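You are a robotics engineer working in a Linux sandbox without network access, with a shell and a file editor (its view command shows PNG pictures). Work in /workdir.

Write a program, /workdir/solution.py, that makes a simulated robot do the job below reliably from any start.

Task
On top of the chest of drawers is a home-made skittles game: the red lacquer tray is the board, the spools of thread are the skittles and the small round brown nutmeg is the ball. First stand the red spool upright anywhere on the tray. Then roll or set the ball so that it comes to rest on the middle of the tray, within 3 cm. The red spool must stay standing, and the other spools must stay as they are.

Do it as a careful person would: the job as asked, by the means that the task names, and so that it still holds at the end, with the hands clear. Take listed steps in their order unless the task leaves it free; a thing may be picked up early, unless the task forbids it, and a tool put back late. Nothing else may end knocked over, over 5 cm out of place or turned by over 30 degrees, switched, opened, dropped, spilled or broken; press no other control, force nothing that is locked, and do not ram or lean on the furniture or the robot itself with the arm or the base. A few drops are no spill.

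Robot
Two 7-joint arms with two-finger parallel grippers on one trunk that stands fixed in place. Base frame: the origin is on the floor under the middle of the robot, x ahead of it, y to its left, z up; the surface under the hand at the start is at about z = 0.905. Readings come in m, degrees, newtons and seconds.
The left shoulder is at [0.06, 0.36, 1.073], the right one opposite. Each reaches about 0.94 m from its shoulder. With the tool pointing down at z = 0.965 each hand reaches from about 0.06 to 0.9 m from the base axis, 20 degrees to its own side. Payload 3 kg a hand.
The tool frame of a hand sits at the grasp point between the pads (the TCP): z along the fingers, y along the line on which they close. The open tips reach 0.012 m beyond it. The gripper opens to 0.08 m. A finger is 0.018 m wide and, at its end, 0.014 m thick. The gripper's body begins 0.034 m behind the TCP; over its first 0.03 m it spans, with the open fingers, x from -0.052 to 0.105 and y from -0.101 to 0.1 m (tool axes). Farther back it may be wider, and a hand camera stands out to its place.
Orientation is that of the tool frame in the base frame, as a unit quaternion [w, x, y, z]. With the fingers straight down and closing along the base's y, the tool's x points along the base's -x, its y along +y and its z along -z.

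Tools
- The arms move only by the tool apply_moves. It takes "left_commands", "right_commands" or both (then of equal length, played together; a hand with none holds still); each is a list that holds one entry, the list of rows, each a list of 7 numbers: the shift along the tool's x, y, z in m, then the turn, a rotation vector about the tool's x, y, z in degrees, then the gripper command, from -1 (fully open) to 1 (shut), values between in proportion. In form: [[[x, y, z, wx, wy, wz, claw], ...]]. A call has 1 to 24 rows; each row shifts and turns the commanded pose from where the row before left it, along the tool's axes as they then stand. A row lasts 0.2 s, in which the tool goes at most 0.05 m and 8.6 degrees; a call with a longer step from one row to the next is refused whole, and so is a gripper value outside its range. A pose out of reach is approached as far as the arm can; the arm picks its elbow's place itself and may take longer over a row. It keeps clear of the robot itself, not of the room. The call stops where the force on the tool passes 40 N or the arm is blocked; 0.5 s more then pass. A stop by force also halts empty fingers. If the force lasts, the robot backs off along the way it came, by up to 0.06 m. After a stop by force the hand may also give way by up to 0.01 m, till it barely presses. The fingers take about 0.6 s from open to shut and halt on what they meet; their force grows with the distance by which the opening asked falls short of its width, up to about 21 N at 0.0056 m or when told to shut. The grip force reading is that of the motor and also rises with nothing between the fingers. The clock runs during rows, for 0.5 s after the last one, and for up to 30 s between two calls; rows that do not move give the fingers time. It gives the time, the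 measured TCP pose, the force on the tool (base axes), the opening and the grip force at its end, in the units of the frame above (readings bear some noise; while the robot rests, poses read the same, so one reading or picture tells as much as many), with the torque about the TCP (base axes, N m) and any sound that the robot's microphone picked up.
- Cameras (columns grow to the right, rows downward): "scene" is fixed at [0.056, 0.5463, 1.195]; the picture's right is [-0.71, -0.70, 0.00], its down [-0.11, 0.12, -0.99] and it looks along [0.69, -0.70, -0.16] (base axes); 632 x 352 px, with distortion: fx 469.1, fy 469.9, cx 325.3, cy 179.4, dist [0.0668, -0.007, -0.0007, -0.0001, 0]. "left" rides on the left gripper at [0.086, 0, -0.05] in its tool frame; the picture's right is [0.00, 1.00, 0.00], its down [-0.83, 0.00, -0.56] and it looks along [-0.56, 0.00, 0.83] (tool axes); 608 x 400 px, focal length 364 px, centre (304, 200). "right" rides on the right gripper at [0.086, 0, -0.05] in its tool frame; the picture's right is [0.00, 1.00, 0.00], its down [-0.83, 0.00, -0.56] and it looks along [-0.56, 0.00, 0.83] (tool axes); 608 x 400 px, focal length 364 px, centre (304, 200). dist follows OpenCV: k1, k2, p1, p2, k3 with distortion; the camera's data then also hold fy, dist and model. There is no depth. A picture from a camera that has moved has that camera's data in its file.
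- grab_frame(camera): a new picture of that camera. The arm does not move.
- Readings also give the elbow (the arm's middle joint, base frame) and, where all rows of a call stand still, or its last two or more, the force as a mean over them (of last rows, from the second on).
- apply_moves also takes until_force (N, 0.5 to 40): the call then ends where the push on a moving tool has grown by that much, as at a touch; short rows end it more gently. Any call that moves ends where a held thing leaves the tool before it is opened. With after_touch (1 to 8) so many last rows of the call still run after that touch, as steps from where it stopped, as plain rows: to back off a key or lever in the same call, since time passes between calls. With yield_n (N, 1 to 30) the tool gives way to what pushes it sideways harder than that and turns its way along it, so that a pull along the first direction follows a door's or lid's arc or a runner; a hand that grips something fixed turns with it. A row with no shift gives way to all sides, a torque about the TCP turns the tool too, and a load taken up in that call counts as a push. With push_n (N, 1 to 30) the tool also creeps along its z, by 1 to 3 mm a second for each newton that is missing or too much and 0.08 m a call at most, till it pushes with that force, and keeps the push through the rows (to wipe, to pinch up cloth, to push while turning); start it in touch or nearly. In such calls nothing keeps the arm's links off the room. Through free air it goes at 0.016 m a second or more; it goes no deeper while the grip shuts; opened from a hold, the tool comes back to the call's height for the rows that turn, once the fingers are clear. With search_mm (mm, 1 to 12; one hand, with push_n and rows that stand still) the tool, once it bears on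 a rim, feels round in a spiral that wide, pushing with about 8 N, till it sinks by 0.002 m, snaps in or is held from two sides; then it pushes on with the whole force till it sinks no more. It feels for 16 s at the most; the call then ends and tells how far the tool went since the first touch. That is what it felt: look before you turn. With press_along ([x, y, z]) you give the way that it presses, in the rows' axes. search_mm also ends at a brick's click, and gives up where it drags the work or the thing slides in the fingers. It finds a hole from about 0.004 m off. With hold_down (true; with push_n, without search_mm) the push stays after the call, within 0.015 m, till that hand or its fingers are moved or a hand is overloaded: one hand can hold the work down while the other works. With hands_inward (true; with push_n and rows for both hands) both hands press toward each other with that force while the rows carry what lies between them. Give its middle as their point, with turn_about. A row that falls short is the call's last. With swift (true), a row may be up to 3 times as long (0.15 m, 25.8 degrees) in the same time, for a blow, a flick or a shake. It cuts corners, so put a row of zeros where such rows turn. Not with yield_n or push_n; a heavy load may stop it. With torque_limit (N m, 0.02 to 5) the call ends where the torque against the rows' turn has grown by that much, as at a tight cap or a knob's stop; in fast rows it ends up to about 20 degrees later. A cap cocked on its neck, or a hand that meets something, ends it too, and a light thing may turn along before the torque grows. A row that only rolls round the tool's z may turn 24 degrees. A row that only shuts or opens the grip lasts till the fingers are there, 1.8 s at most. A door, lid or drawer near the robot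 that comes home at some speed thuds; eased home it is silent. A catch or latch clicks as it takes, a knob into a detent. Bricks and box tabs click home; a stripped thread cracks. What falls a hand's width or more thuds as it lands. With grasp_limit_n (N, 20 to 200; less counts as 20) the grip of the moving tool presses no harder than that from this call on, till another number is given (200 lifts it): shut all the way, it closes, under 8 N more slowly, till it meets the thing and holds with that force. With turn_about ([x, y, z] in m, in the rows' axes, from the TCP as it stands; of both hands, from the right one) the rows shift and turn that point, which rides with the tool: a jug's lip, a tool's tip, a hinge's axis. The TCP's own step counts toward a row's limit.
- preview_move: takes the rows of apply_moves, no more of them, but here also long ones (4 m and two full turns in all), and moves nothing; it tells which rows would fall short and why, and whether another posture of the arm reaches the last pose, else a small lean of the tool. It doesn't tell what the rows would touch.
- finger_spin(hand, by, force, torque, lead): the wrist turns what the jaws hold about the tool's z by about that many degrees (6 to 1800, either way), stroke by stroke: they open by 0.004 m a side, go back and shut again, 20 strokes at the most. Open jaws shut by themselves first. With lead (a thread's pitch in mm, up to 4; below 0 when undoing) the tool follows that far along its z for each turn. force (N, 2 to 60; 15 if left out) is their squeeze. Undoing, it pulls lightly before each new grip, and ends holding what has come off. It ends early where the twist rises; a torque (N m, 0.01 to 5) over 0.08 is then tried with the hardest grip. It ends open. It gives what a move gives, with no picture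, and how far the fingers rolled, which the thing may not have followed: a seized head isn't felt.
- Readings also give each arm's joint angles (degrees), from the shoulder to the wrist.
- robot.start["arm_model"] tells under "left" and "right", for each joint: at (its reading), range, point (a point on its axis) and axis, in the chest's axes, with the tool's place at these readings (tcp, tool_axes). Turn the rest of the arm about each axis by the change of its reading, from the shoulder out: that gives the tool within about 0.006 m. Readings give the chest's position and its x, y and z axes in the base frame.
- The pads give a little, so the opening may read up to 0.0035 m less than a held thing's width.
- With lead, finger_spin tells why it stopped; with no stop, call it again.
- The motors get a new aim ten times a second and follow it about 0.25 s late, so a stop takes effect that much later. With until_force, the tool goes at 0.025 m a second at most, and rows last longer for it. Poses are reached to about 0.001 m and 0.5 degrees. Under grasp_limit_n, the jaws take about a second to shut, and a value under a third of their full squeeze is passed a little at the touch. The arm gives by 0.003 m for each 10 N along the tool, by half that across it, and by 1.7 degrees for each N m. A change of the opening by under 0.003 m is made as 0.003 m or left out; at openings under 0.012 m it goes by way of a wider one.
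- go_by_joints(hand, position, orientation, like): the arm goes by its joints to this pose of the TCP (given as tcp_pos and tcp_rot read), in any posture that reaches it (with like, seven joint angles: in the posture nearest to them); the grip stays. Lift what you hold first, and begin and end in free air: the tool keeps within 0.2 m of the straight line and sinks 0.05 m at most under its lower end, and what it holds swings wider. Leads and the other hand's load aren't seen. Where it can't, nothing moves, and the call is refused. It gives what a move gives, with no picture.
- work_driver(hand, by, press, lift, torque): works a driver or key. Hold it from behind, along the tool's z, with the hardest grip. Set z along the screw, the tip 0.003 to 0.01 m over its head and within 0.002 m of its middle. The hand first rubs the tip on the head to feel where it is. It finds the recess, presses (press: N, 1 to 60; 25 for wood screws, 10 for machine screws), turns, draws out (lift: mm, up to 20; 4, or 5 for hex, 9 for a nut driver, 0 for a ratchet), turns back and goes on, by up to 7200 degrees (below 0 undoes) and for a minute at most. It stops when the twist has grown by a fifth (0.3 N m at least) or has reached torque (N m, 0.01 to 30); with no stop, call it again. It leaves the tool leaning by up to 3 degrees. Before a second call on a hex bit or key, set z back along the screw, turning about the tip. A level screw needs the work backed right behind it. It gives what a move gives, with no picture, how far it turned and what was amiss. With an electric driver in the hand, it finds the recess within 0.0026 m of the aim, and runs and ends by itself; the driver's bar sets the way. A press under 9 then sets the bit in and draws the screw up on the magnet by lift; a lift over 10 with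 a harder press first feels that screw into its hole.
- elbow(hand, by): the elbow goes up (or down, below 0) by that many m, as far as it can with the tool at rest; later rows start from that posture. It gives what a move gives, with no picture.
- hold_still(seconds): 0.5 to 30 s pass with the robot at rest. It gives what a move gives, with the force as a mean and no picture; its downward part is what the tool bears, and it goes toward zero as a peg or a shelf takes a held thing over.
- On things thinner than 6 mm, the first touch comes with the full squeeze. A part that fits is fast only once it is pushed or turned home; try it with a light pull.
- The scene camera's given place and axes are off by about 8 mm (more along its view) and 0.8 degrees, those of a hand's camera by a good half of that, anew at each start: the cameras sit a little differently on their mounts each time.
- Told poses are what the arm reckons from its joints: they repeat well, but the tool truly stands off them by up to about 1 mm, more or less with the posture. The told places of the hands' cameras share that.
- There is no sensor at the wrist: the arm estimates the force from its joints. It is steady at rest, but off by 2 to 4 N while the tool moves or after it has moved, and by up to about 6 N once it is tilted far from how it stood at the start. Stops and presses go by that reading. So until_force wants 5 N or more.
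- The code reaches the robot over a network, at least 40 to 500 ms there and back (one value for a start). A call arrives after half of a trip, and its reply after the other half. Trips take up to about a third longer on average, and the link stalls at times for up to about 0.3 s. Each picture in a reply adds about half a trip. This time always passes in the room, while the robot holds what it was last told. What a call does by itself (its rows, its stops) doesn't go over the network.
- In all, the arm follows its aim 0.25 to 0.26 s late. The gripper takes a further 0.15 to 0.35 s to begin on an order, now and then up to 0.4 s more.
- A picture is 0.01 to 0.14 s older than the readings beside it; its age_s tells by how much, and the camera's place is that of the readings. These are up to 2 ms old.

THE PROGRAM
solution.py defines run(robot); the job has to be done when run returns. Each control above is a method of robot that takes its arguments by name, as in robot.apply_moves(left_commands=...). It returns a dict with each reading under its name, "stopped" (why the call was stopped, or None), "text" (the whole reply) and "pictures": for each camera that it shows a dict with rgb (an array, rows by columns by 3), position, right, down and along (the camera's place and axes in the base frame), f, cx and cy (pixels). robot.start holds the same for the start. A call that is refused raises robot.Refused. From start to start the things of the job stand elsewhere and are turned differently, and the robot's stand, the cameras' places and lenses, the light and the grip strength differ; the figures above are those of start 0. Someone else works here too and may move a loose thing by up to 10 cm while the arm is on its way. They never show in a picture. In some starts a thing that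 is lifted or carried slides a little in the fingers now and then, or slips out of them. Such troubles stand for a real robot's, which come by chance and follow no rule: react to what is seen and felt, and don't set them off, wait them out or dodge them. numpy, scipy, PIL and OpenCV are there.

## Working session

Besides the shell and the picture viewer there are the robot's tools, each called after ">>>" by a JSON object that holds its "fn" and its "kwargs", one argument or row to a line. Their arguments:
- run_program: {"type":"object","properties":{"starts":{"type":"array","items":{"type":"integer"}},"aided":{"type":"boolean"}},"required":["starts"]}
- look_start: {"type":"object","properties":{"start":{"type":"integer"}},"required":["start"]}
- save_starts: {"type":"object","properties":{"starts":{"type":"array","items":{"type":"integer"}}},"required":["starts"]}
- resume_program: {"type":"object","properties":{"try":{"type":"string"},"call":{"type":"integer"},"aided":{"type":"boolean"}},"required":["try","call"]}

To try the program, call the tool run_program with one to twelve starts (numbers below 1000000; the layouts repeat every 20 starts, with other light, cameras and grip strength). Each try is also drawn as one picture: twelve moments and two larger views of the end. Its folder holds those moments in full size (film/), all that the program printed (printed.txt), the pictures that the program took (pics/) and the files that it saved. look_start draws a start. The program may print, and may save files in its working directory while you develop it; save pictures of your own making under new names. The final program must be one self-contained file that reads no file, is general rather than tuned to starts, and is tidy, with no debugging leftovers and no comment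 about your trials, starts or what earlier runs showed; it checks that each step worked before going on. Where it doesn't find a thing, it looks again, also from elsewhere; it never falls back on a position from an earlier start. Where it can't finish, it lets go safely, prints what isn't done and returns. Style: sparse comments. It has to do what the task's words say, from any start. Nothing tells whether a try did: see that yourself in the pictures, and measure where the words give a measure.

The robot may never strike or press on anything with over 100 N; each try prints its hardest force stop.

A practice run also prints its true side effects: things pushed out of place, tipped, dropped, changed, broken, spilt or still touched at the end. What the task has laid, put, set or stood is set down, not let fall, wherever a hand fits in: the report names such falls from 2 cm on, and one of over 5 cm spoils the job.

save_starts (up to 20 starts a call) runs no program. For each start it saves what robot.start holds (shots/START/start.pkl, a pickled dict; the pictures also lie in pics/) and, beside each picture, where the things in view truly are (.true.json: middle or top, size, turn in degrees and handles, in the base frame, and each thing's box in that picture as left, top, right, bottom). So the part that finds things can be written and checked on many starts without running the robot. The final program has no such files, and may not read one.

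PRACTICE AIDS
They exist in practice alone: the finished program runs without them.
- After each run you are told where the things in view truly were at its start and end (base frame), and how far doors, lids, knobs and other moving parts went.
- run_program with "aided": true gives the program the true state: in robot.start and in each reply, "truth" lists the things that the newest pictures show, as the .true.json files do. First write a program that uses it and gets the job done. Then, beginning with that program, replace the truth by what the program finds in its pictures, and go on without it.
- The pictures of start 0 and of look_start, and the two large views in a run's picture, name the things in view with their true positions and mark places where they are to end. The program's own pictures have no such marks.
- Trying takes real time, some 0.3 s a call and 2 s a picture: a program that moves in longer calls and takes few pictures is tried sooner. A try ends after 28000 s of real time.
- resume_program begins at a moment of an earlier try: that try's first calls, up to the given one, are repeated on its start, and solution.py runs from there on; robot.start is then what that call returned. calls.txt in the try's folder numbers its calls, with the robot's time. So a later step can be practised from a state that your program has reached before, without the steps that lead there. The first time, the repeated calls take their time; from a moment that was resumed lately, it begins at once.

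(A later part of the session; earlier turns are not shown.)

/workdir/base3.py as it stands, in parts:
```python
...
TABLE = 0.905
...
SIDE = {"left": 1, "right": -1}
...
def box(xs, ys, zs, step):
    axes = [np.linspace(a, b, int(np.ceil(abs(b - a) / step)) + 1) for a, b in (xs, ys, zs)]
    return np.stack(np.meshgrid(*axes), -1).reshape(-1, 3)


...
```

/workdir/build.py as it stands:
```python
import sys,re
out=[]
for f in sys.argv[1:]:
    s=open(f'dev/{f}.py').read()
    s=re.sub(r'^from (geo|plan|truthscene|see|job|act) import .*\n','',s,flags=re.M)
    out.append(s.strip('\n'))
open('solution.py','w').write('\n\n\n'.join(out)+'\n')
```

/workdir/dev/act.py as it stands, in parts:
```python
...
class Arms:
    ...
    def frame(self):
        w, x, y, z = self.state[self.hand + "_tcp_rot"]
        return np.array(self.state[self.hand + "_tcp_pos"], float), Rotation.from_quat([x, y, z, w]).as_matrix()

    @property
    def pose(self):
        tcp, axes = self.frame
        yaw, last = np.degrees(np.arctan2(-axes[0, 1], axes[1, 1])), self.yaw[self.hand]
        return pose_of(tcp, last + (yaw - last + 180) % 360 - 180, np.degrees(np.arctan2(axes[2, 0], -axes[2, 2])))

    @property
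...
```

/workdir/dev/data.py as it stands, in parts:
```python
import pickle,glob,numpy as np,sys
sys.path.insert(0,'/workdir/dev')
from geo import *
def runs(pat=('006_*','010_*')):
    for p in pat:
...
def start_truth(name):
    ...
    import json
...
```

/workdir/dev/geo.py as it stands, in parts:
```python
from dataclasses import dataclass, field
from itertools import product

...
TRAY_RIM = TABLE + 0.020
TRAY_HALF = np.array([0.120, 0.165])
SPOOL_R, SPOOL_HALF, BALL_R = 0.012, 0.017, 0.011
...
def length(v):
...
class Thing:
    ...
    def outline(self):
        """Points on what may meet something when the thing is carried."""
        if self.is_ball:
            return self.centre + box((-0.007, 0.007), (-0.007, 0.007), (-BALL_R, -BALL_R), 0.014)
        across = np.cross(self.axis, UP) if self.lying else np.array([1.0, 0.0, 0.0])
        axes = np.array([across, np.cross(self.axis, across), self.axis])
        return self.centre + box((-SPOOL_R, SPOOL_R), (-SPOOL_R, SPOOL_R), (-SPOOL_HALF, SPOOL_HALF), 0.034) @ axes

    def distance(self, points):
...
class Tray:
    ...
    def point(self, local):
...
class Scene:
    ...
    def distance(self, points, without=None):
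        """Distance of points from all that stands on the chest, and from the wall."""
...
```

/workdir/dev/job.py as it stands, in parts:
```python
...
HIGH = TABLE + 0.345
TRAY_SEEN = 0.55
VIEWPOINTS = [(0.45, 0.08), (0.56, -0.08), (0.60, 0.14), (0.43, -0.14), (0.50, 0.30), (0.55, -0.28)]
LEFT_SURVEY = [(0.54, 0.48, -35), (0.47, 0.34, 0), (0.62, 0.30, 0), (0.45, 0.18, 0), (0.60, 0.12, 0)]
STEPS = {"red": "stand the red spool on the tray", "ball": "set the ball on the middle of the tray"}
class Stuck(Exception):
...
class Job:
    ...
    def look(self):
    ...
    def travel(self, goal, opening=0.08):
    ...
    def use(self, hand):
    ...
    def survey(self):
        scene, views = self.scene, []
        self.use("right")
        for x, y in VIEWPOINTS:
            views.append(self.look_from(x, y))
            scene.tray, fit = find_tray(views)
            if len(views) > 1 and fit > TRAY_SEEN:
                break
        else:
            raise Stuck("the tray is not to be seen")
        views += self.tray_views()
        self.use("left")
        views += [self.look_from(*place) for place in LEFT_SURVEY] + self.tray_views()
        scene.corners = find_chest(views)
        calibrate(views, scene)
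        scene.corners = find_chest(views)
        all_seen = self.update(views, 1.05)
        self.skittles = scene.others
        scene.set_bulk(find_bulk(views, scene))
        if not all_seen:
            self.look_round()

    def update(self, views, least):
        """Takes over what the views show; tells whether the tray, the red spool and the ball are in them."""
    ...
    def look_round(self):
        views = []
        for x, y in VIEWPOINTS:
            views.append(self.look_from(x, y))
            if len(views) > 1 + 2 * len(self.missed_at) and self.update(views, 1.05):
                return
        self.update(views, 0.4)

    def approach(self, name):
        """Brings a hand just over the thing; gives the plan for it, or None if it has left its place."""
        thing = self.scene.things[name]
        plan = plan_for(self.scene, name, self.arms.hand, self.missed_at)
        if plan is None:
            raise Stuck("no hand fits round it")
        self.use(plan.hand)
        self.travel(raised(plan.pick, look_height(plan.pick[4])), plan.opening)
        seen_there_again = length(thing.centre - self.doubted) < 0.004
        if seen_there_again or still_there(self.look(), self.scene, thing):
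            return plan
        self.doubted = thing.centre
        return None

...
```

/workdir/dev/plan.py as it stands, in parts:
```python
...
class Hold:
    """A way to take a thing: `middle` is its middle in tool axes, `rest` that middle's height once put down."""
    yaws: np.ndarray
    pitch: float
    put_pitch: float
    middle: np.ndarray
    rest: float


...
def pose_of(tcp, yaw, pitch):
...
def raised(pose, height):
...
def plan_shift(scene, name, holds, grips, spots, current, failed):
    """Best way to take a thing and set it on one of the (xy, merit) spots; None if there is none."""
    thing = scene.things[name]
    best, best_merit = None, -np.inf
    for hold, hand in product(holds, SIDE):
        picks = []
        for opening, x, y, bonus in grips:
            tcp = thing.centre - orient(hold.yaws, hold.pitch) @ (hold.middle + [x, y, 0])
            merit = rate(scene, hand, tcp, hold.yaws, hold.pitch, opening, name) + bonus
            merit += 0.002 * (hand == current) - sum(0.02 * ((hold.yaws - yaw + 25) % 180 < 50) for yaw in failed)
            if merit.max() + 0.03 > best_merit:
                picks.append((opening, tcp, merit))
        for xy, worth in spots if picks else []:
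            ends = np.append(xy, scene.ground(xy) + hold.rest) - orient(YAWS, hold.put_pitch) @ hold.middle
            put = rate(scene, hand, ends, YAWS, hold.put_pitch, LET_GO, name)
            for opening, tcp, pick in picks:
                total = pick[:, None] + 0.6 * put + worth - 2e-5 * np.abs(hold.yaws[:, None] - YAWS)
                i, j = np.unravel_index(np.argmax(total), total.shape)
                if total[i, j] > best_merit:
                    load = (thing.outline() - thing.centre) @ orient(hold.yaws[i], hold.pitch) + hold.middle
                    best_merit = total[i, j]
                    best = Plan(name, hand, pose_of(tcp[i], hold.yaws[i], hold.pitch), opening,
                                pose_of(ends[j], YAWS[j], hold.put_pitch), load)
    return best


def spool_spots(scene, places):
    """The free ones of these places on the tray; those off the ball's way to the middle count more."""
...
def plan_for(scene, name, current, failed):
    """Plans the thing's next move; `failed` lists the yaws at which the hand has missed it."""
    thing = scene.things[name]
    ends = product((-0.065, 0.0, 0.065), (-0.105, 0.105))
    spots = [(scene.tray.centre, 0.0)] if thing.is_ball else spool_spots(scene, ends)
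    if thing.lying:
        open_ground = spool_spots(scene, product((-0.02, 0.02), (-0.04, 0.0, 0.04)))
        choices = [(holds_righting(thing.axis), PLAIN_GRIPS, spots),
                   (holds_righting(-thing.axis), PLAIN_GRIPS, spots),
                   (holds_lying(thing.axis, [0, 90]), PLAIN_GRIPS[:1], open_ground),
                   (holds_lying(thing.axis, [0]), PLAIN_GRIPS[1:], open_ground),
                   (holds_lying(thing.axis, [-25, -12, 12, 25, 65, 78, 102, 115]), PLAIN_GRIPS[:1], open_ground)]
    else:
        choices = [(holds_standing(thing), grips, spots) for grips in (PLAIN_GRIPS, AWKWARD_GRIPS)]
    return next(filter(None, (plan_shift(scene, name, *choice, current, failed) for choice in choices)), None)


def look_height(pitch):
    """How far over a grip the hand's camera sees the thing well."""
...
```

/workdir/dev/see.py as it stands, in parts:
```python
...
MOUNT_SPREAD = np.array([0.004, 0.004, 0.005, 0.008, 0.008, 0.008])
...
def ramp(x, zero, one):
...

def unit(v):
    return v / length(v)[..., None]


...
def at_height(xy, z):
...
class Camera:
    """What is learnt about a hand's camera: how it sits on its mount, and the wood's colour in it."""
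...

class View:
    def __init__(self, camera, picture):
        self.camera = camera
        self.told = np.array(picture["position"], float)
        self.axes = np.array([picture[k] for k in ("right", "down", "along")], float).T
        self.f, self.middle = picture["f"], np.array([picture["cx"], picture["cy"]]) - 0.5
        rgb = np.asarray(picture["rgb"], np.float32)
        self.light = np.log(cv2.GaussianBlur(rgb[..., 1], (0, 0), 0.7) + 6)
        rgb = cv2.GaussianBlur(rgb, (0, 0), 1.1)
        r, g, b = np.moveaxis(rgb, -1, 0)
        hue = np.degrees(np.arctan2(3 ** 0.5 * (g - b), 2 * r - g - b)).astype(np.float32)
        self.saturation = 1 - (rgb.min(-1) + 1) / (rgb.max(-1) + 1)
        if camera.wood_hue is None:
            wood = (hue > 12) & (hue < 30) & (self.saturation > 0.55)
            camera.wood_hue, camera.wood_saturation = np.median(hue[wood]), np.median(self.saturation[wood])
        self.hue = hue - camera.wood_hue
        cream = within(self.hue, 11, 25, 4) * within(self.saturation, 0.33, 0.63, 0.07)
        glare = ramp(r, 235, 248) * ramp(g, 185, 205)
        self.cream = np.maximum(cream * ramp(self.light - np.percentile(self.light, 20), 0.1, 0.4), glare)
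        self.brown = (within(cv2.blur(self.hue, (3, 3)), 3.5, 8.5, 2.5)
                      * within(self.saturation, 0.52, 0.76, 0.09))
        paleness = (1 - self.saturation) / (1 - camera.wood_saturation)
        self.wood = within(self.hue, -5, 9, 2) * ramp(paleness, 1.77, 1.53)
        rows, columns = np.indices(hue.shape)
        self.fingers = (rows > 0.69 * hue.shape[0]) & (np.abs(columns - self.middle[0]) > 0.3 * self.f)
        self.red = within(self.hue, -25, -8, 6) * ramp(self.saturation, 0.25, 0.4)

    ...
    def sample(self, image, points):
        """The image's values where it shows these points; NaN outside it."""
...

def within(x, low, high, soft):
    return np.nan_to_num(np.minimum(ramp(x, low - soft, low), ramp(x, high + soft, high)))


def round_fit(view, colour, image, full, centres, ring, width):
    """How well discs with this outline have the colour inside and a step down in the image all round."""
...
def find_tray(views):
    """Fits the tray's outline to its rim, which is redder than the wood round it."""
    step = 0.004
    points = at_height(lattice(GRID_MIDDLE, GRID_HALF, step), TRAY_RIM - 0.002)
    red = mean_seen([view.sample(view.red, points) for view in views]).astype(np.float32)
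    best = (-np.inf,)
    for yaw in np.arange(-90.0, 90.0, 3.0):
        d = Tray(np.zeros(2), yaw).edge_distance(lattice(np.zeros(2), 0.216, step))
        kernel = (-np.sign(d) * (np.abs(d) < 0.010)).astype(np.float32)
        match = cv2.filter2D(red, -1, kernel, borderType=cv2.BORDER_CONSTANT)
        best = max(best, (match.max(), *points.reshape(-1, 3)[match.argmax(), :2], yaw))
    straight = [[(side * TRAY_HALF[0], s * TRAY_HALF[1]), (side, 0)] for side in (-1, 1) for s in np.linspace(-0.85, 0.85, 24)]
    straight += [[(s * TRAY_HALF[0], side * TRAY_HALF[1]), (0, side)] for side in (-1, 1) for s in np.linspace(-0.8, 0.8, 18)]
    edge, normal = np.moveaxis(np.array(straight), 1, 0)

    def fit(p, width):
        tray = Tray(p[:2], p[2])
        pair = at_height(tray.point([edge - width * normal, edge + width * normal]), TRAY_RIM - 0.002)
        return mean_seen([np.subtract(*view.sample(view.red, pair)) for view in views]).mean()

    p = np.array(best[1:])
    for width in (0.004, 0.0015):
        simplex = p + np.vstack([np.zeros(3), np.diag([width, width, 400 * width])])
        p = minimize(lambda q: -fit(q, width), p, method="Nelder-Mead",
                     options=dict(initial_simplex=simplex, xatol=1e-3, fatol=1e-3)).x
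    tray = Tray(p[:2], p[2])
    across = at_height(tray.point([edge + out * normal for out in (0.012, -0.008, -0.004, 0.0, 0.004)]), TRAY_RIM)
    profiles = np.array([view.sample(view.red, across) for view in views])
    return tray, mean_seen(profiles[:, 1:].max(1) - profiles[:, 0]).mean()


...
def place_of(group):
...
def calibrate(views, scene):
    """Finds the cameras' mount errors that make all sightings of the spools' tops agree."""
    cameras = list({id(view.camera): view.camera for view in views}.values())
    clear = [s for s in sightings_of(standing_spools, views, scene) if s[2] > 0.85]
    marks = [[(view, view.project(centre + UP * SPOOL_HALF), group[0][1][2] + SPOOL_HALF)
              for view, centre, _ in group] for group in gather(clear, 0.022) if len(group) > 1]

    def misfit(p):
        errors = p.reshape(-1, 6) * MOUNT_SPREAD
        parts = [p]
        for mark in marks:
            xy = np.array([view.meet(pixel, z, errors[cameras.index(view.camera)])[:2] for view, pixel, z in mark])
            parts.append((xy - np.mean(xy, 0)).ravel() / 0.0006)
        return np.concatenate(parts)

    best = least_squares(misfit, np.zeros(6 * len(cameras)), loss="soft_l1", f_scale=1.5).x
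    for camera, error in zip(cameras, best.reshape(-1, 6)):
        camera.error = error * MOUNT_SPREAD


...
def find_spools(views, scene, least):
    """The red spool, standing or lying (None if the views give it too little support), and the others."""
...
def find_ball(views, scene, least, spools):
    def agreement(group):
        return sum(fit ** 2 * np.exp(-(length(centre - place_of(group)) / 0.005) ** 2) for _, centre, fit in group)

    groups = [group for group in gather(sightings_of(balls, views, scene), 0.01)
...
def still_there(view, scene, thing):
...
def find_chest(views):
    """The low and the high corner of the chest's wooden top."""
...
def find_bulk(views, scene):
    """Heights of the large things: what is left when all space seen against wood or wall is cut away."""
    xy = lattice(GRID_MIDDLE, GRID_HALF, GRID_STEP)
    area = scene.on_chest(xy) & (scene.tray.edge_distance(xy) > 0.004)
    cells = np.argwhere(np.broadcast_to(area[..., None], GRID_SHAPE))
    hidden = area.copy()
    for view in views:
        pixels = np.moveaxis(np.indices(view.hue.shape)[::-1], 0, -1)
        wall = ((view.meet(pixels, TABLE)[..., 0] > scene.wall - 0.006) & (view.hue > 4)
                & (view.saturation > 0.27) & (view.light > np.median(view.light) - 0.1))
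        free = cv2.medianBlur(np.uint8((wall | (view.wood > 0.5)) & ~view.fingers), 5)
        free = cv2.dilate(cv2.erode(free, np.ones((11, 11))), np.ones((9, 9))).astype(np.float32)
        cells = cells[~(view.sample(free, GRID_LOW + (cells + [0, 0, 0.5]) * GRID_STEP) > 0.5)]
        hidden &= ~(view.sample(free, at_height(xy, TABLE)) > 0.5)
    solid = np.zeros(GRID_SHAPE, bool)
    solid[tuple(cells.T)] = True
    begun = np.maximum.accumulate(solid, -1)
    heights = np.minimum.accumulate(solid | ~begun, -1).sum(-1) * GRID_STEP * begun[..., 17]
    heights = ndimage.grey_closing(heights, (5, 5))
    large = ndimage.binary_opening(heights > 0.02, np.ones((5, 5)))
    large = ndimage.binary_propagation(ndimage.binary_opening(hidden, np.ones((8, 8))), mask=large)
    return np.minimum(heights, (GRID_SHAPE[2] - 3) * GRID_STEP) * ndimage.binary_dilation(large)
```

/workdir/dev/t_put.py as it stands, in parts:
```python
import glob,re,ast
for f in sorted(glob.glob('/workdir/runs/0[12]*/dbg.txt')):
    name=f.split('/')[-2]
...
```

View /workdir/pics/t.png

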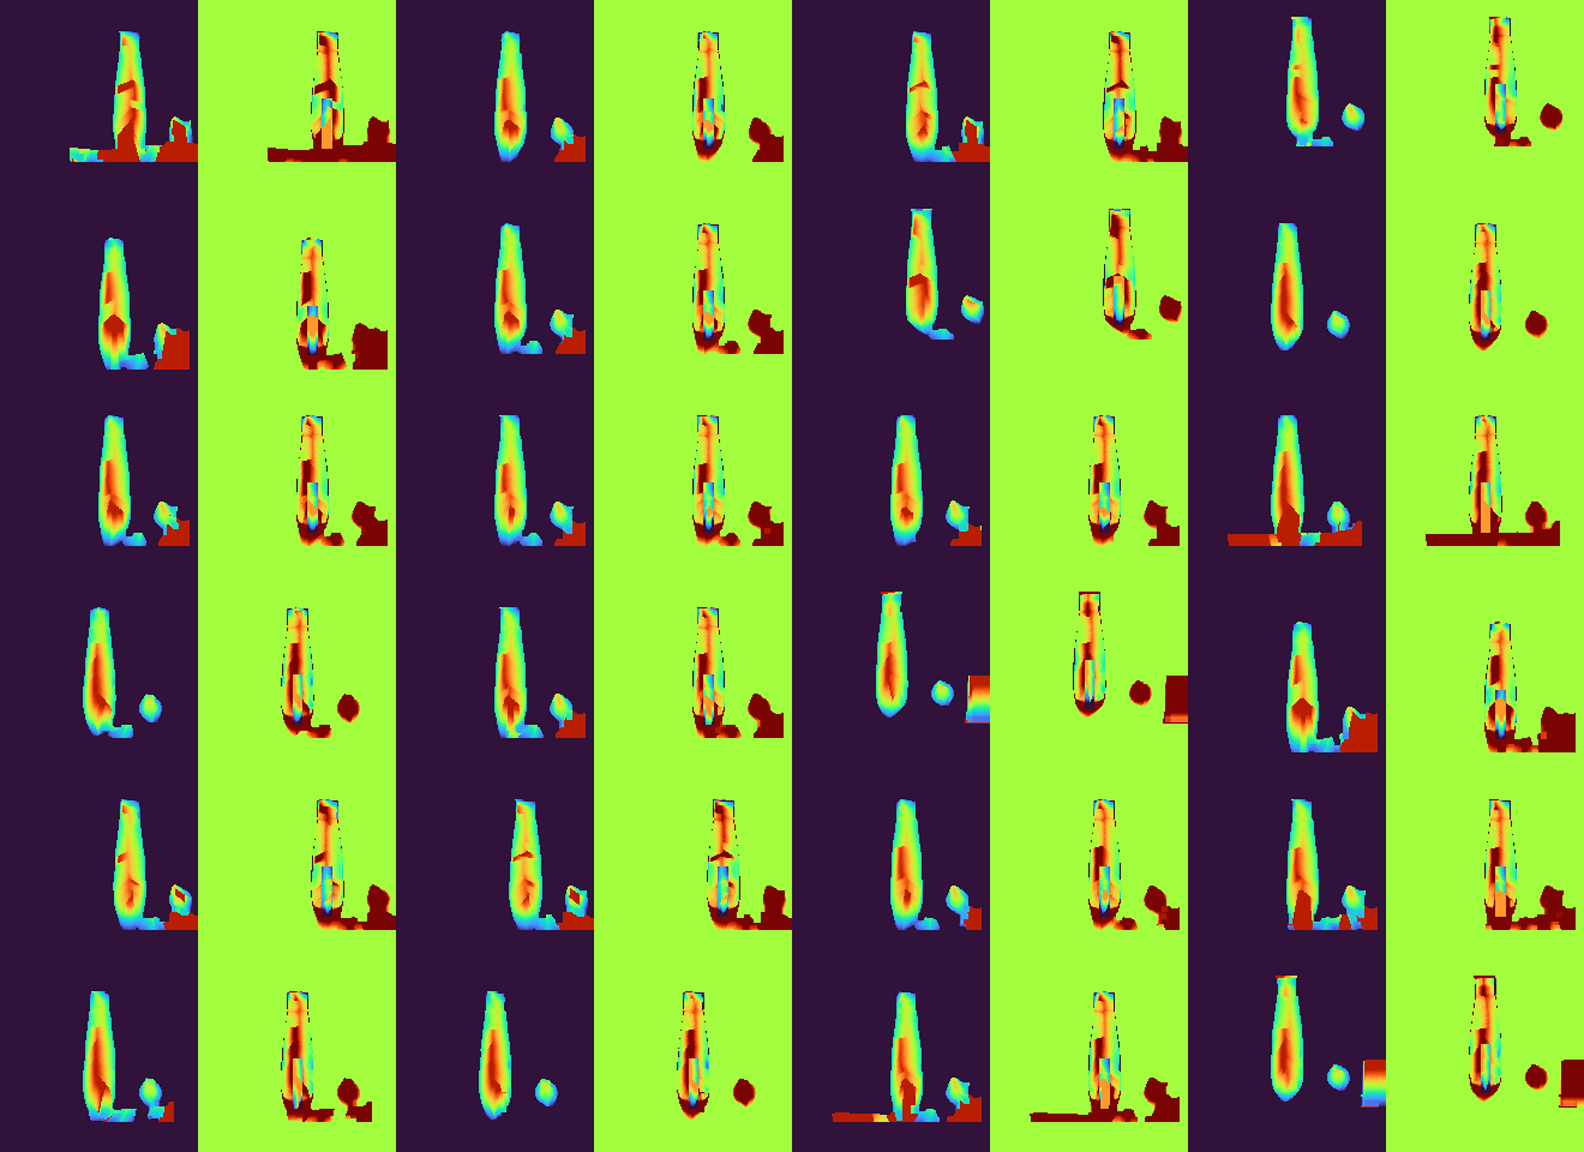

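```bash
cd /workdir/dev; cat > t_sat2.py <<'E'
from t_hull import *
rows=[]
for name,L in runs(['020_*','021_*','014_*']):
    if name=='020_start118': continue
    T=start_truth(name); vac=np.array([o for o in T if o['name']=='hand vacuum'][0]['centre'])
    cams={h:Camera() for h in SIDE}
    V=[View(cams[l['cam']],l['pic']) for l in L if l['tag']=='survey' and l['cam']=='left']
    w=1-cams['left'].wood_saturation
    wall=vac*[1,1,0]+box((0.243,0.243),(-0.3,-0.08),(TABLE+0.01,TABLE+0.08),0.004)
    filt=vac*[1,1,0]+box((0.01,0.03),(-0.01,0.01),(TABLE+0.08,TABLE+0.08),0.004)
    out=[]
    for pts in (wall,filt):
        S=[];H=[];G=[]
        for v in V:
            s=1-v.sample(v.saturation,pts); ok=np.isfinite(s)&(v.sample(v.fingers*1.0,pts)==0)
            S+=list(s[ok]);H+=list(v.sample(v.hue,pts)[ok]);G+=list(v.sample(v.light,pts)[ok]-np.median(v.light))
        out+=[np.median(S),np.median(S)/w,np.percentile(H,10),np.percentile(G,10)]
    rows.append((w,*out,name))
for r in sorted(rows): print(*[f'{x:.2f}' for x in r[:-1]],r[-1][9:])
E
python3 t_sat2.py
```

```text
0.26 0.55 2.11 9.39 0.55 0.68 2.61 7.44 0.78 109
0.28 0.61 2.17 11.12 0.46 0.74 2.65 10.73 0.74 205
0.28 0.63 2.25 13.19 0.49 0.77 2.74 15.12 0.43 206
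0.28 0.59 2.10 13.24 0.41 0.72 2.57 14.46 0.61 204
0.29 0.64 2.22 11.97 0.54 0.80 2.78 12.79 0.70 200
0.29 0.64 2.19 16.07 0.63 0.79 2.70 19.94 0.69 118
0.30 0.68 2.29 13.77 0.69 0.84 2.86 12.35 0.75 207
0.30 0.67 2.20 17.09 0.63 0.82 2.69 21.17 0.60 125
0.30 0.66 2.18 14.80 0.72 0.81 2.66 16.19 0.62 208
0.30 0.65 2.14 13.65 0.54 0.79 2.60 13.93 0.67 168
0.31 0.67 2.16 17.25 0.61 0.84 2.70 22.63 0.78 64
0.32 0.68 2.16 17.27 0.39 0.84 2.67 26.56 0.69 198
0.32 0.66 2.07 14.45 0.63 0.82 2.57 15.12 0.77 62
0.32 0.70 2.18 14.81 0.77 0.86 2.68 13.29 0.73 182
0.32 0.68 2.11 11.42 0.46 0.84 2.62 9.15 0.74 116
0.32 0.67 2.09 13.65 0.33 0.84 2.59 19.60 0.81 202
0.33 0.71 2.19 18.02 0.64 0.86 2.65 24.70 0.63 119
0.33 0.73 2.23 10.72 -0.03 0.89 2.73 42.93 0.74 106
0.33 0.70 2.13 15.46 0.41 0.85 2.62 17.95 0.69 172
0.33 0.71 2.16 1.19 -0.11 0.87 2.64 19.63 0.69 61
0.33 0.74 2.22 15.41 0.57 0.83 2.51 15.99 0.66 63
0.33 0.72 2.17 16.90 0.56 0.89 2.67 29.47 0.64 60
0.34 0.71 2.12 16.26 0.53 0.86 2.56 20.40 0.65 203
0.34 0.74 2.14 20.32 0.51 0.92 2.66 31.16 0.83 201
0.35 0.75 2.16 17.12 0.62 0.92 2.65 19.90 0.73 65
```

```bash
cd /workdir/dev; python3 - <<'E'
s=open('see.py').read()
s=s.replace('''        paleness = (1 - self.saturation) / (1 - camera.wood_saturation)
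        self.wood = within(self.hue, -5, 9, 2) * ramp(paleness, 1.77, 1.53)
''','''        self.paleness = (1 - self.saturation) / (1 - camera.wood_saturation)
        self.wood = within(self.hue, -5, 9, 2) * ramp(self.paleness, 1.77, 1.53)
''')
s=s.replace("(view.saturation > 0.27)","(view.paleness < 2.45)")
open('see.py','w').write(s)
E
python3 t_hull.py '020_start10*' '020_start11[69]' '020_start1[2-9]*' '021_*' '014_start6[0-4]' >/dev/null; python3 -c "
import cv2; im=cv2.imread('/workdir/pics/t.png'); cv2.imwrite('/workdir/pics/t.png',cv2.resize(im,None,fx=0.75,fy=0.75,interpolation=cv2.INTER_AREA))"
```

```text
(no output)
```

View /workdir/pics/t.png

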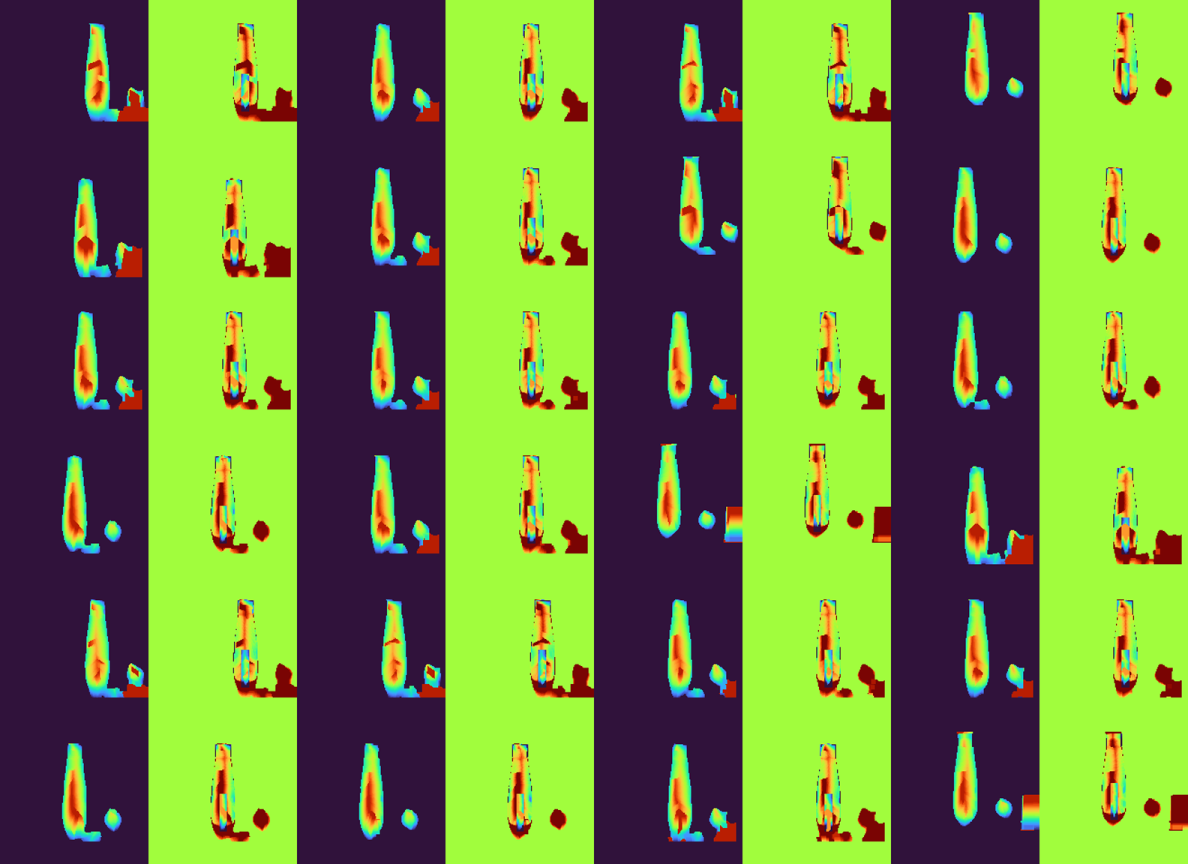

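```bash
cd /workdir/dev; cat t_mc.py; nproc; (time python3 t_mc.py ball | tail -8) 2>&1 | cut -c1-200; python3 t_mc.py red | tail -8 | cut -c1-200
```

```text
from t_hull import *
import plan as P
from plan import *
import collections,os
rng=np.random.default_rng(int(sys.argv[2]) if len(sys.argv)>2 else 0); mode=sys.argv[1]
scs=[]
if os.path.exists('/workdir/pics/scs.pkl'): scs=pickle.load(open('/workdir/pics/scs.pkl','rb'))
else:
    for name,L in runs(['011_*','012_*']):
        cams,V,sc=survey(L); sc.set_bulk(find_bulk(V,sc)); T=start_truth(name)
        sp=sorted([o for o in T if o['name']=='spool of thread'],key=lambda o:(o['centre'][2],o['centre'][1]))
        for n,o in zip(['red',0,1,2],sp): sc.things[n]=Thing(np.array(o['centre']))
        sc.things['ball']=Thing(np.array([o for o in T if o['name']=='nutmeg'][0]['centre']),is_ball=True); scs.append((name,sc))
    pickle.dump(scs,open('/workdir/pics/scs.pkl','wb'))
cnt=collections.Counter(); calls=[]
_ps=P.plan_shift
def ps(*a): calls.append(1); return _ps(*a)
P.plan_shift=ps
for name,sc in scs:
    base=dict(sc.things)
    for k in range(25):
        sc.things=dict(base); nm='ball' if mode.startswith('ball') else 'red'
        while True:
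            a=rng.uniform(0,2*np.pi)
            xy=base[nm].centre[:2]+rng.uniform(0.05,0.1)*np.array([np.cos(a),np.sin(a)]) if mode in('ball','red') else (base['red'].centre[:2]+rng.uniform(0,1)*(sc.tray.point([rng.choice([-0.065,0]),rng.choice([-0.105,0.105,0.105])])-base['red'].centre[:2])+rng.normal(0,0.025,2))
            a=rng.uniform(0,np.pi)
            t=Thing(np.append(xy,sc.ground(xy)+(BALL_R if nm=='ball' else SPOOL_R if mode=='lie' else SPOOL_HALF)),np.array([np.cos(a),np.sin(a),0]) if mode=='lie' else UP,nm=='ball')
            pts=t.centre+np.outer([-0.008,0,0.008],t.axis) if mode=='lie' else t.centre[None]*[1,1,0]+[0,0,0.92]
            if sc.on_chest(xy,0.015) and sc.distance(pts,nm).min()>0.0125: break
        sc.things[nm]=t; calls.clear(); t0=time.time(); p=plan_for(sc,nm,'left',[]); dt=time.time()-t0
        key=len(calls) if p else 'none'
        if p:
            w=route(sc,p.hand,p.pick,raised(p.put,0.015),0.024,p.pick[2]+0.028,0.008,nm,p.load)
            h=None if w is None else round(max(q[2] for q in w)-p.pick[2],2)
            cnt['lift',h]+=1
            if w is None: print('NOROUTE',name,p.hand,p.pick*[1e3,1e3,1e3,1,1],p.put*[1e3,1e3,1e3,1,1],way_gaps(sc,p.hand,np.array([p.pick,raised(p.put,0.015)]),0.024,nm,p.load)*1000)
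            if mode=='lie' and key==1: cnt['turn',p.pick[4],p.put[4]]+=1
        cnt[key]+=1
        if key!=1: print(name,key,(xy*1000).round(),'edge',round(float(sc.tray.edge_distance(xy)),3),'clear',round(sc.distance(t.centre[None],nm)[0],3),p and (p.opening,p.pick[3:]),round(dt,1))
print(mode,sorted(cnt.items(),key=str))
2
Traceback (most recent call last):
  File "/workdir/dev/t_mc.py", line 29, in <module>
    if sc.on_chest(xy,0.015) and sc.distance(pts,nm).min()>0.0125: break
                                 ~~~~~~~~~~~^^^^^^^^
  File "/workdir/dev/geo.py", line 168, in distance
    for thing in self.others + [thing for name, thing in self.things.items() if name != without]:
                 ^^^^^^^^^^^
AttributeError: 'Scene' object has no attribute 'others'

real	0m1.010s
user	0m0.659s
sys	0m0.202sTraceback (most recent call last):
  File "/workdir/dev/t_mc.py", line 29, in <module>
    if sc.on_chest(xy,0.015) and sc.distance(pts,nm).min()>0.0125: break
                                 ~~~~~~~~~~~^^^^^^^^
  File "/workdir/dev/geo.py", line 168, in distance
    for thing in self.others + [thing for name, thing in self.things.items() if name != without]:
                 ^^^^^^^^^^^
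AttributeError: 'Scene' object has no attribute 'others'
```

```bash
cd /workdir/dev; rm -f ../pics/scs.pkl; sed -i "s/runs(\['011_\*','012_\*'\])/runs(['021_*','020_start10*','020_start11[69]','020_start1[2-9]*'])/; s/for n,o in zip(\['red',0,1,2\],sp): sc.things\[n\]=Thing(np.array(o\['centre'\]))/sc.things['red']=Thing(np.array(sp[0]['centre'])); sc.others=[Thing(np.array(o['centre'])) for o in sp[1:]]/; s/range(25)/range(20)/" t_mc.py; python3 t_mc.py ball > /tmp/b.txt; python3 t_mc.py red > /tmp/r.txt; for f in /tmp/b.txt /tmp/r.txt; do grep -E 'none|NOROUTE' $f | cut -c1-260; done
python3 - <<'E'
import glob,re,ast,numpy as np,pickle,sys
sys.path.insert(0,'.')
from geo import *
scs={int(n.split('start')[1])%20:s for n,s in pickle.load(open('/workdir/pics/scs.pkl','rb'))}
for f in sorted(glob.glob('/workdir/runs/0[12]*/dbg.txt')):
    L=open(f).read().split('\n'); name=f.split('/')[-2]; prev=None; pend=None
    for l in L:
        if l.startswith('UPDATE') and '{' in l:
            d=ast.literal_eval(l[l.index('{'):l.index('}')+1])
            if pend and pend in d and prev and pend in prev:
                a,b=np.array(prev[pend][:2]),np.array(d[pend][:2]); sc=scs.get(int(name.split('start')[1])%20)
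                print(name,pend,np.round((b-a)*1000),'clear',sc and round(float(sc.distance(np.array([[*b,0.92]]),pend)[0]),3),'front',sc and round(b[0]-sc.corners[0][0],3))
            prev=d; pend=None
        m=re.match(r'RECHECK (\w+) None',l)
        if m: pend=m.group(1)
E
```

```text
020_start116 none [579. 288.] edge 0.213 clear 0.014 None 0.5
020_start116 none [636. 285.] edge 0.21 clear 0.013 None 0.4
020_start119 none [497. 226.] edge 0.086 clear 0.021 None 0.6
020_start119 none [383. 250.] edge 0.117 clear 0.016 None 0.6
020_start119 none [480. 234.] edge 0.094 clear 0.02 None 0.6
020_start119 none [495. 235.] edge 0.095 clear 0.019 None 0.6
ball [('none', 6), (('lift', np.float64(0.03)), 334), (('lift', np.float64(0.04)), 4), (('lift', np.float64(0.05)), 36), (1, 369), (2, 5)]
020_start109 none [571. 238.] edge 0.164 clear 0.013 None 0.5
020_start119 none [547. 237.] edge 0.097 clear 0.013 None 0.5
red [('none', 2), (('lift', np.float64(0.03)), 369), (('lift', np.float64(0.04)), 9), (1, 378)]
012_start53 red [42. 40.] clear None front None
012_start58 red [-60. -42.] clear 0.033 front 0.092
013_start42 red [-77. -52.] clear 0.08 front 0.181
013_start42 ball [ 0. -0.] clear 0.001 front 0.19
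013_start42 ball [-0.  1.] clear 0.001 front 0.19
013_start42 ball [0. 0.] clear 0.001 front 0.19
013_start42 ball [ 0. -0.] clear 0.001 front 0.19
013_start42 ball [ 0. -0.] clear 0.001 front 0.19
013_start42 ball [-0. -0.] clear 0.0 front 0.19
013_start42 ball [ 0. -1.] clear -0.0 front 0.19
013_start42 ball [0. 1.] clear 0.001 front 0.19
013_start42 ball [-0.  0.] clear 0.001 front 0.19
013_start42 ball [-0.  0.] clear 0.001 front 0.19
013_start42 ball [-0.  1.] clear 0.002 front 0.19
013_start42 ball [ 0. -1.] clear 0.001 front 0.19
013_start42 ball [-0.  0.] clear 0.001 front 0.19
013_start47 red [59. 30.] clear 0.076 front 0.323
013_start53 ball [-22.  51.] clear None front None
013_start58 red [20. 55.] clear 0.096 front 0.172
014_start60 red [85. 29.] clear 0.027 front 0.273
014_start61 ball [-50.  14.] clear 0.049 front 0.179
014_start64 red [51. 65.] clear 0.065 front 0.208
014_start65 red [ 88. -26.] clear 0.043 front 0.24
020_start106 red [30. 49.] clear 0.084 front 0.193
020_start109 red [-64. -20.] clear 0.031 front 0.141
020_start109 red [-0. -0.] clear 0.03 front 0.14
020_start125 red [-73.  41.] clear 0.126 front 0.079
020_start168 red [28. 77.] clear 0.054 front 0.091
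021_start200 red [ 9. 88.] clear 0.083 front 0.197
021_start202 red [ 52. -33.] clear 0.026 front 0.28
021_start208 red [37. 51.] clear 0.038 front 0.1
022_start203 ball [-56.  21.] clear 0.102 front 0.204
022_start205 ball [-55. -73.] clear 0.03 front 0.194
```

```bash
cd /workdir; python3 build.py geo see plan act job; awk 'length>112{print FILENAME":"FNR": "length}' dev/geo.py dev/see.py dev/plan.py dev/act.py dev/job.py; python3 -m pyflakes solution.py 2>&1 | head; python3 - <<'E'
import ast,re
src=open('solution.py').read(); t=ast.parse(src)
names=set()
for n in ast.walk(t):
    if isinstance(n,(ast.FunctionDef,ast.ClassDef)): names.add(n.name)
    elif isinstance(n,ast.Name) and isinstance(n.ctx,ast.Store): names.add(n.id)
    elif isinstance(n,ast.Attribute) and isinstance(n.ctx,ast.Store): names.add(n.attr)
    elif isinstance(n,ast.alias): names.add(n.asname or n.name)
    elif isinstance(n,ast.arg): names.add(n.arg)
print([k for k in names if len(re.findall(r'\b'+k+r'\b',src))<2])
top=[n.name for n in t.body if isinstance(n,(ast.FunctionDef,ast.ClassDef))]; print([k for k in top if top.count(k)>1])
E
grep -n '#' solution.py; wc -l solution.py
```

```text
dev/geo.py:111: 115
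dev/see.py:209: 127
dev/see.py:210: 126
dev/see.py:224: 114
dev/see.py:265: 115
dev/see.py:306: 115
dev/plan.py:98: 114
dev/plan.py:139: 113
dev/act.py:25: 115
python3.13: No module named pyflakes
['run']
[]
23:# ---------------------------------------------------------------- geometry
93:# ---------------------------------------------------------------- what is known of the scene
184:# ---------------------------------------------------------------- seeing
537:# ---------------------------------------------------------------- planning
544:# Grips: the opening, the thing's offset along the tool's x and y, and a bonus.
731:# ---------------------------------------------------------------- moving
805:# ---------------------------------------------------------------- the job
894:            # A spool falls top first, away from where it stood.
1019 solution.py
```

```bash
cd /workdir/dev; python3 - <<'E'
def edit(f,pairs):
    s=open(f).read()
    for a,b in pairs:
        assert s.count(a)>=1,(f,a)
        s=s.replace(a,b)
    open(f,'w').write(s)
edit('geo.py',[
('from dataclasses import dataclass, field\n','"""Stands the red spool on the tray, then sets the ball on the middle of the tray."""\nfrom dataclasses import dataclass, field\n'),
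('''        return self.centre + box((-SPOOL_R, SPOOL_R), (-SPOOL_R, SPOOL_R), (-SPOOL_HALF, SPOOL_HALF), 0.034) @ axes
''','''        return self.centre + box((-1, 1), (-1, 1), (-1, 1), 2) * [SPOOL_R, SPOOL_R, SPOOL_HALF] @ axes
'''),
])
edit('see.py',[
('''    straight = [[(side * TRAY_HALF[0], s * TRAY_HALF[1]), (side, 0)] for side in (-1, 1) for s in np.linspace(-0.85, 0.85, 24)]
    straight += [[(s * TRAY_HALF[0], side * TRAY_HALF[1]), (0, side)] for side in (-1, 1) for s in np.linspace(-0.8, 0.8, 18)]
    edge, normal = np.moveaxis(np.array(straight), 1, 0)
''','''    straight = [[(side, s), (side, 0)] for side in (-1, 1) for s in np.linspace(-0.85, 0.85, 24)]
    straight += [[(s, side), (0, side)] for side in (-1, 1) for s in np.linspace(-0.8, 0.8, 18)]
    edge, normal = np.array(straight)[:, 0] * TRAY_HALF, np.array(straight)[:, 1]
'''),
('''    across = at_height(tray.point([edge + out * normal for out in (0.012, -0.008, -0.004, 0.0, 0.004)]), TRAY_RIM)
    profiles = np.array([view.sample(view.red, across) for view in views])
''','''    across = tray.point([edge + out * normal for out in (0.012, -0.008, -0.004, 0.0, 0.004)])
    profiles = np.array([view.sample(view.red, at_height(across, TRAY_RIM)) for view in views])
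'''),
('''    """Fits the tray's outline to its rim, which is redder than the wood round it."""''',
 '''    """Fits the tray's outline to its rim, which is redder than the wood; gives the tray and the fit."""'''),
('''        errors = p.reshape(-1, 6) * MOUNT_SPREAD
''','''        errors = dict(zip(cameras, p.reshape(-1, 6) * MOUNT_SPREAD))
'''),
('errors[cameras.index(view.camera)]','errors[view.camera]'),
('list({id(view.camera): view.camera for view in views}.values())','list(dict.fromkeys(view.camera for view in views))'),
('''        return sum(fit ** 2 * np.exp(-(length(centre - place_of(group)) / 0.005) ** 2) for _, centre, fit in group)
''','''        place = place_of(group)
        return sum(fit ** 2 * np.exp(-(length(centre - place) / 0.005) ** 2) for _, centre, fit in group)
'''),
('''def within(x, low, high, soft):
    return np.nan_to_num(np.minimum(ramp(x, low - soft, low), ramp(x, high + soft, high)))


''',''),
('''def unit(v):''','''def within(x, low, high, soft):
    return np.nan_to_num(np.minimum(ramp(x, low - soft, low), ramp(x, high + soft, high)))


def unit(v):'''),
('''class View:
''','''class View:
    """A hand camera's picture, with maps of the colours that matter."""

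'''),
])
edit('plan.py',[
('''            merit += 0.002 * (hand == current) - sum(0.02 * ((hold.yaws - yaw + 25) % 180 < 50) for yaw in failed)
''','''            merit += 0.002 * (hand == current)
            merit -= sum(0.02 * ((hold.yaws - yaw + 25) % 180 < 50) for yaw in failed)
'''),
('''        open_ground = spool_spots(scene, product((-0.02, 0.02), (-0.04, 0.0, 0.04)))
''','''        # Where it can't be righted, it is first laid where there is room.
        roomy = spool_spots(scene, product((-0.02, 0.02), (-0.04, 0.0, 0.04)))
'''),
('open_ground','roomy'),
('''    """A way to take a thing: `middle` is its middle in tool axes, `rest` that middle's height once put down."""''',
 '''    """A way to take a thing: `middle` is its middle in tool axes, `rest` its height once put down."""'''),
])
edit('act.py',[
('''        w, x, y, z = self.state[self.hand + "_tcp_rot"]
        return np.array(self.state[self.hand + "_tcp_pos"], float), Rotation.from_quat([x, y, z, w]).as_matrix()
''','''        w, x, y, z = self.state[self.hand + "_tcp_rot"]
        return np.array(self.state[self.hand + "_tcp_pos"]), Rotation.from_quat([x, y, z, w]).as_matrix()
'''),
('''        return pose_of(tcp, last + (yaw - last + 180) % 360 - 180, np.degrees(np.arctan2(axes[2, 0], -axes[2, 2])))
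''','''        pitch = np.degrees(np.arctan2(axes[2, 0], -axes[2, 2]))
        return pose_of(tcp, last + (yaw - last + 180) % 360 - 180, pitch)
'''),
])
edit('job.py',[
('TRAY_SEEN = 0.55\n','TRAY_SEEN = 0.55\nCLEARLY_SEEN, BARELY_SEEN = 1.05, 0.4\n'),
('self.update(views, 1.05)','self.update(views, CLEARLY_SEEN)'),
('self.update(views, 0.4)','self.update(views, BARELY_SEEN)'),
('''        """Brings a hand just over the thing; gives the plan for it, or None if it has left its place."""
        thing = self.scene.things[name]
        plan = plan_for(self.scene, name, self.arms.hand, self.missed_at)
        if plan is None:
            raise Stuck("no hand fits round it")
        self.use(plan.hand)
        self.travel(raised(plan.pick, look_height(plan.pick[4])), plan.opening)
        seen_there_again = length(thing.centre - self.doubted) < 0.004
        if seen_there_again or still_there(self.look(), self.scene, thing):
            return plan
''','''        """Brings a hand just over the thing; gives the plan for it, or None if it needs another look."""
        thing = self.scene.things[name]
        seen_there_again = length(thing.centre - self.doubted) < 0.004
        plan = plan_for(self.scene, name, self.arms.hand, self.missed_at)
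        if plan:
            self.use(plan.hand)
            self.travel(raised(plan.pick, look_height(plan.pick[4])), plan.opening)
            if seen_there_again or still_there(self.look(), self.scene, thing):
                return plan
        elif seen_there_again:
            raise Stuck("no hand fits round it")
'''),
])
E
cd ..; python3 build.py geo see plan act job; awk 'length>110{print FNR": "length}' solution.py; python3 - <<'E'
import sys; sys.path.insert(0,'/workdir'); sys.path.insert(0,'/workdir/dev')
import numpy as np, solution as S, base3 as B, pickle
for ax in ([0,0,1.],[0.6,0.8,0]):
    print(np.allclose(S.Thing(np.ones(3),np.array(ax)).outline(),B.Thing(np.ones(3),np.array(ax)).outline()))
L=pickle.load(open('/workdir/runs/021_start205/log.pkl','rb'))
for M in (S,B):
    cams={h:M.Camera() for h in M.SIDE}; V=[M.View(cams[l['cam']],l['pic']) for l in L if l['tag']=='survey']; sc=M.Scene()
    sc.tray,q=M.find_tray(V[:2]); sc.corners=M.find_chest(V); M.calibrate(V,sc); sc.tray,q=M.find_tray(V); red,o=M.find_spools(V,sc,1.05)
    print(sc.tray,round(q,3),red.centre.round(4),len(o),M.find_ball(V,sc,1.05,[red,*o]).centre.round(4))
E
cp solution.py final1.py
```

```text
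True
True
Tray(centre=array([ 0.70154407, -0.13994536]), yaw=np.float64(-0.1160827607537111)) 0.904 [0.5638 0.0994 0.922 ] 3 [0.661  0.1264 0.916 ]
Tray(centre=array([ 0.70154407, -0.13994536]), yaw=np.float64(-0.1160827607537111)) 0.904 [0.5638 0.0994 0.922 ] 3 [0.661  0.1264 0.916 ]
```

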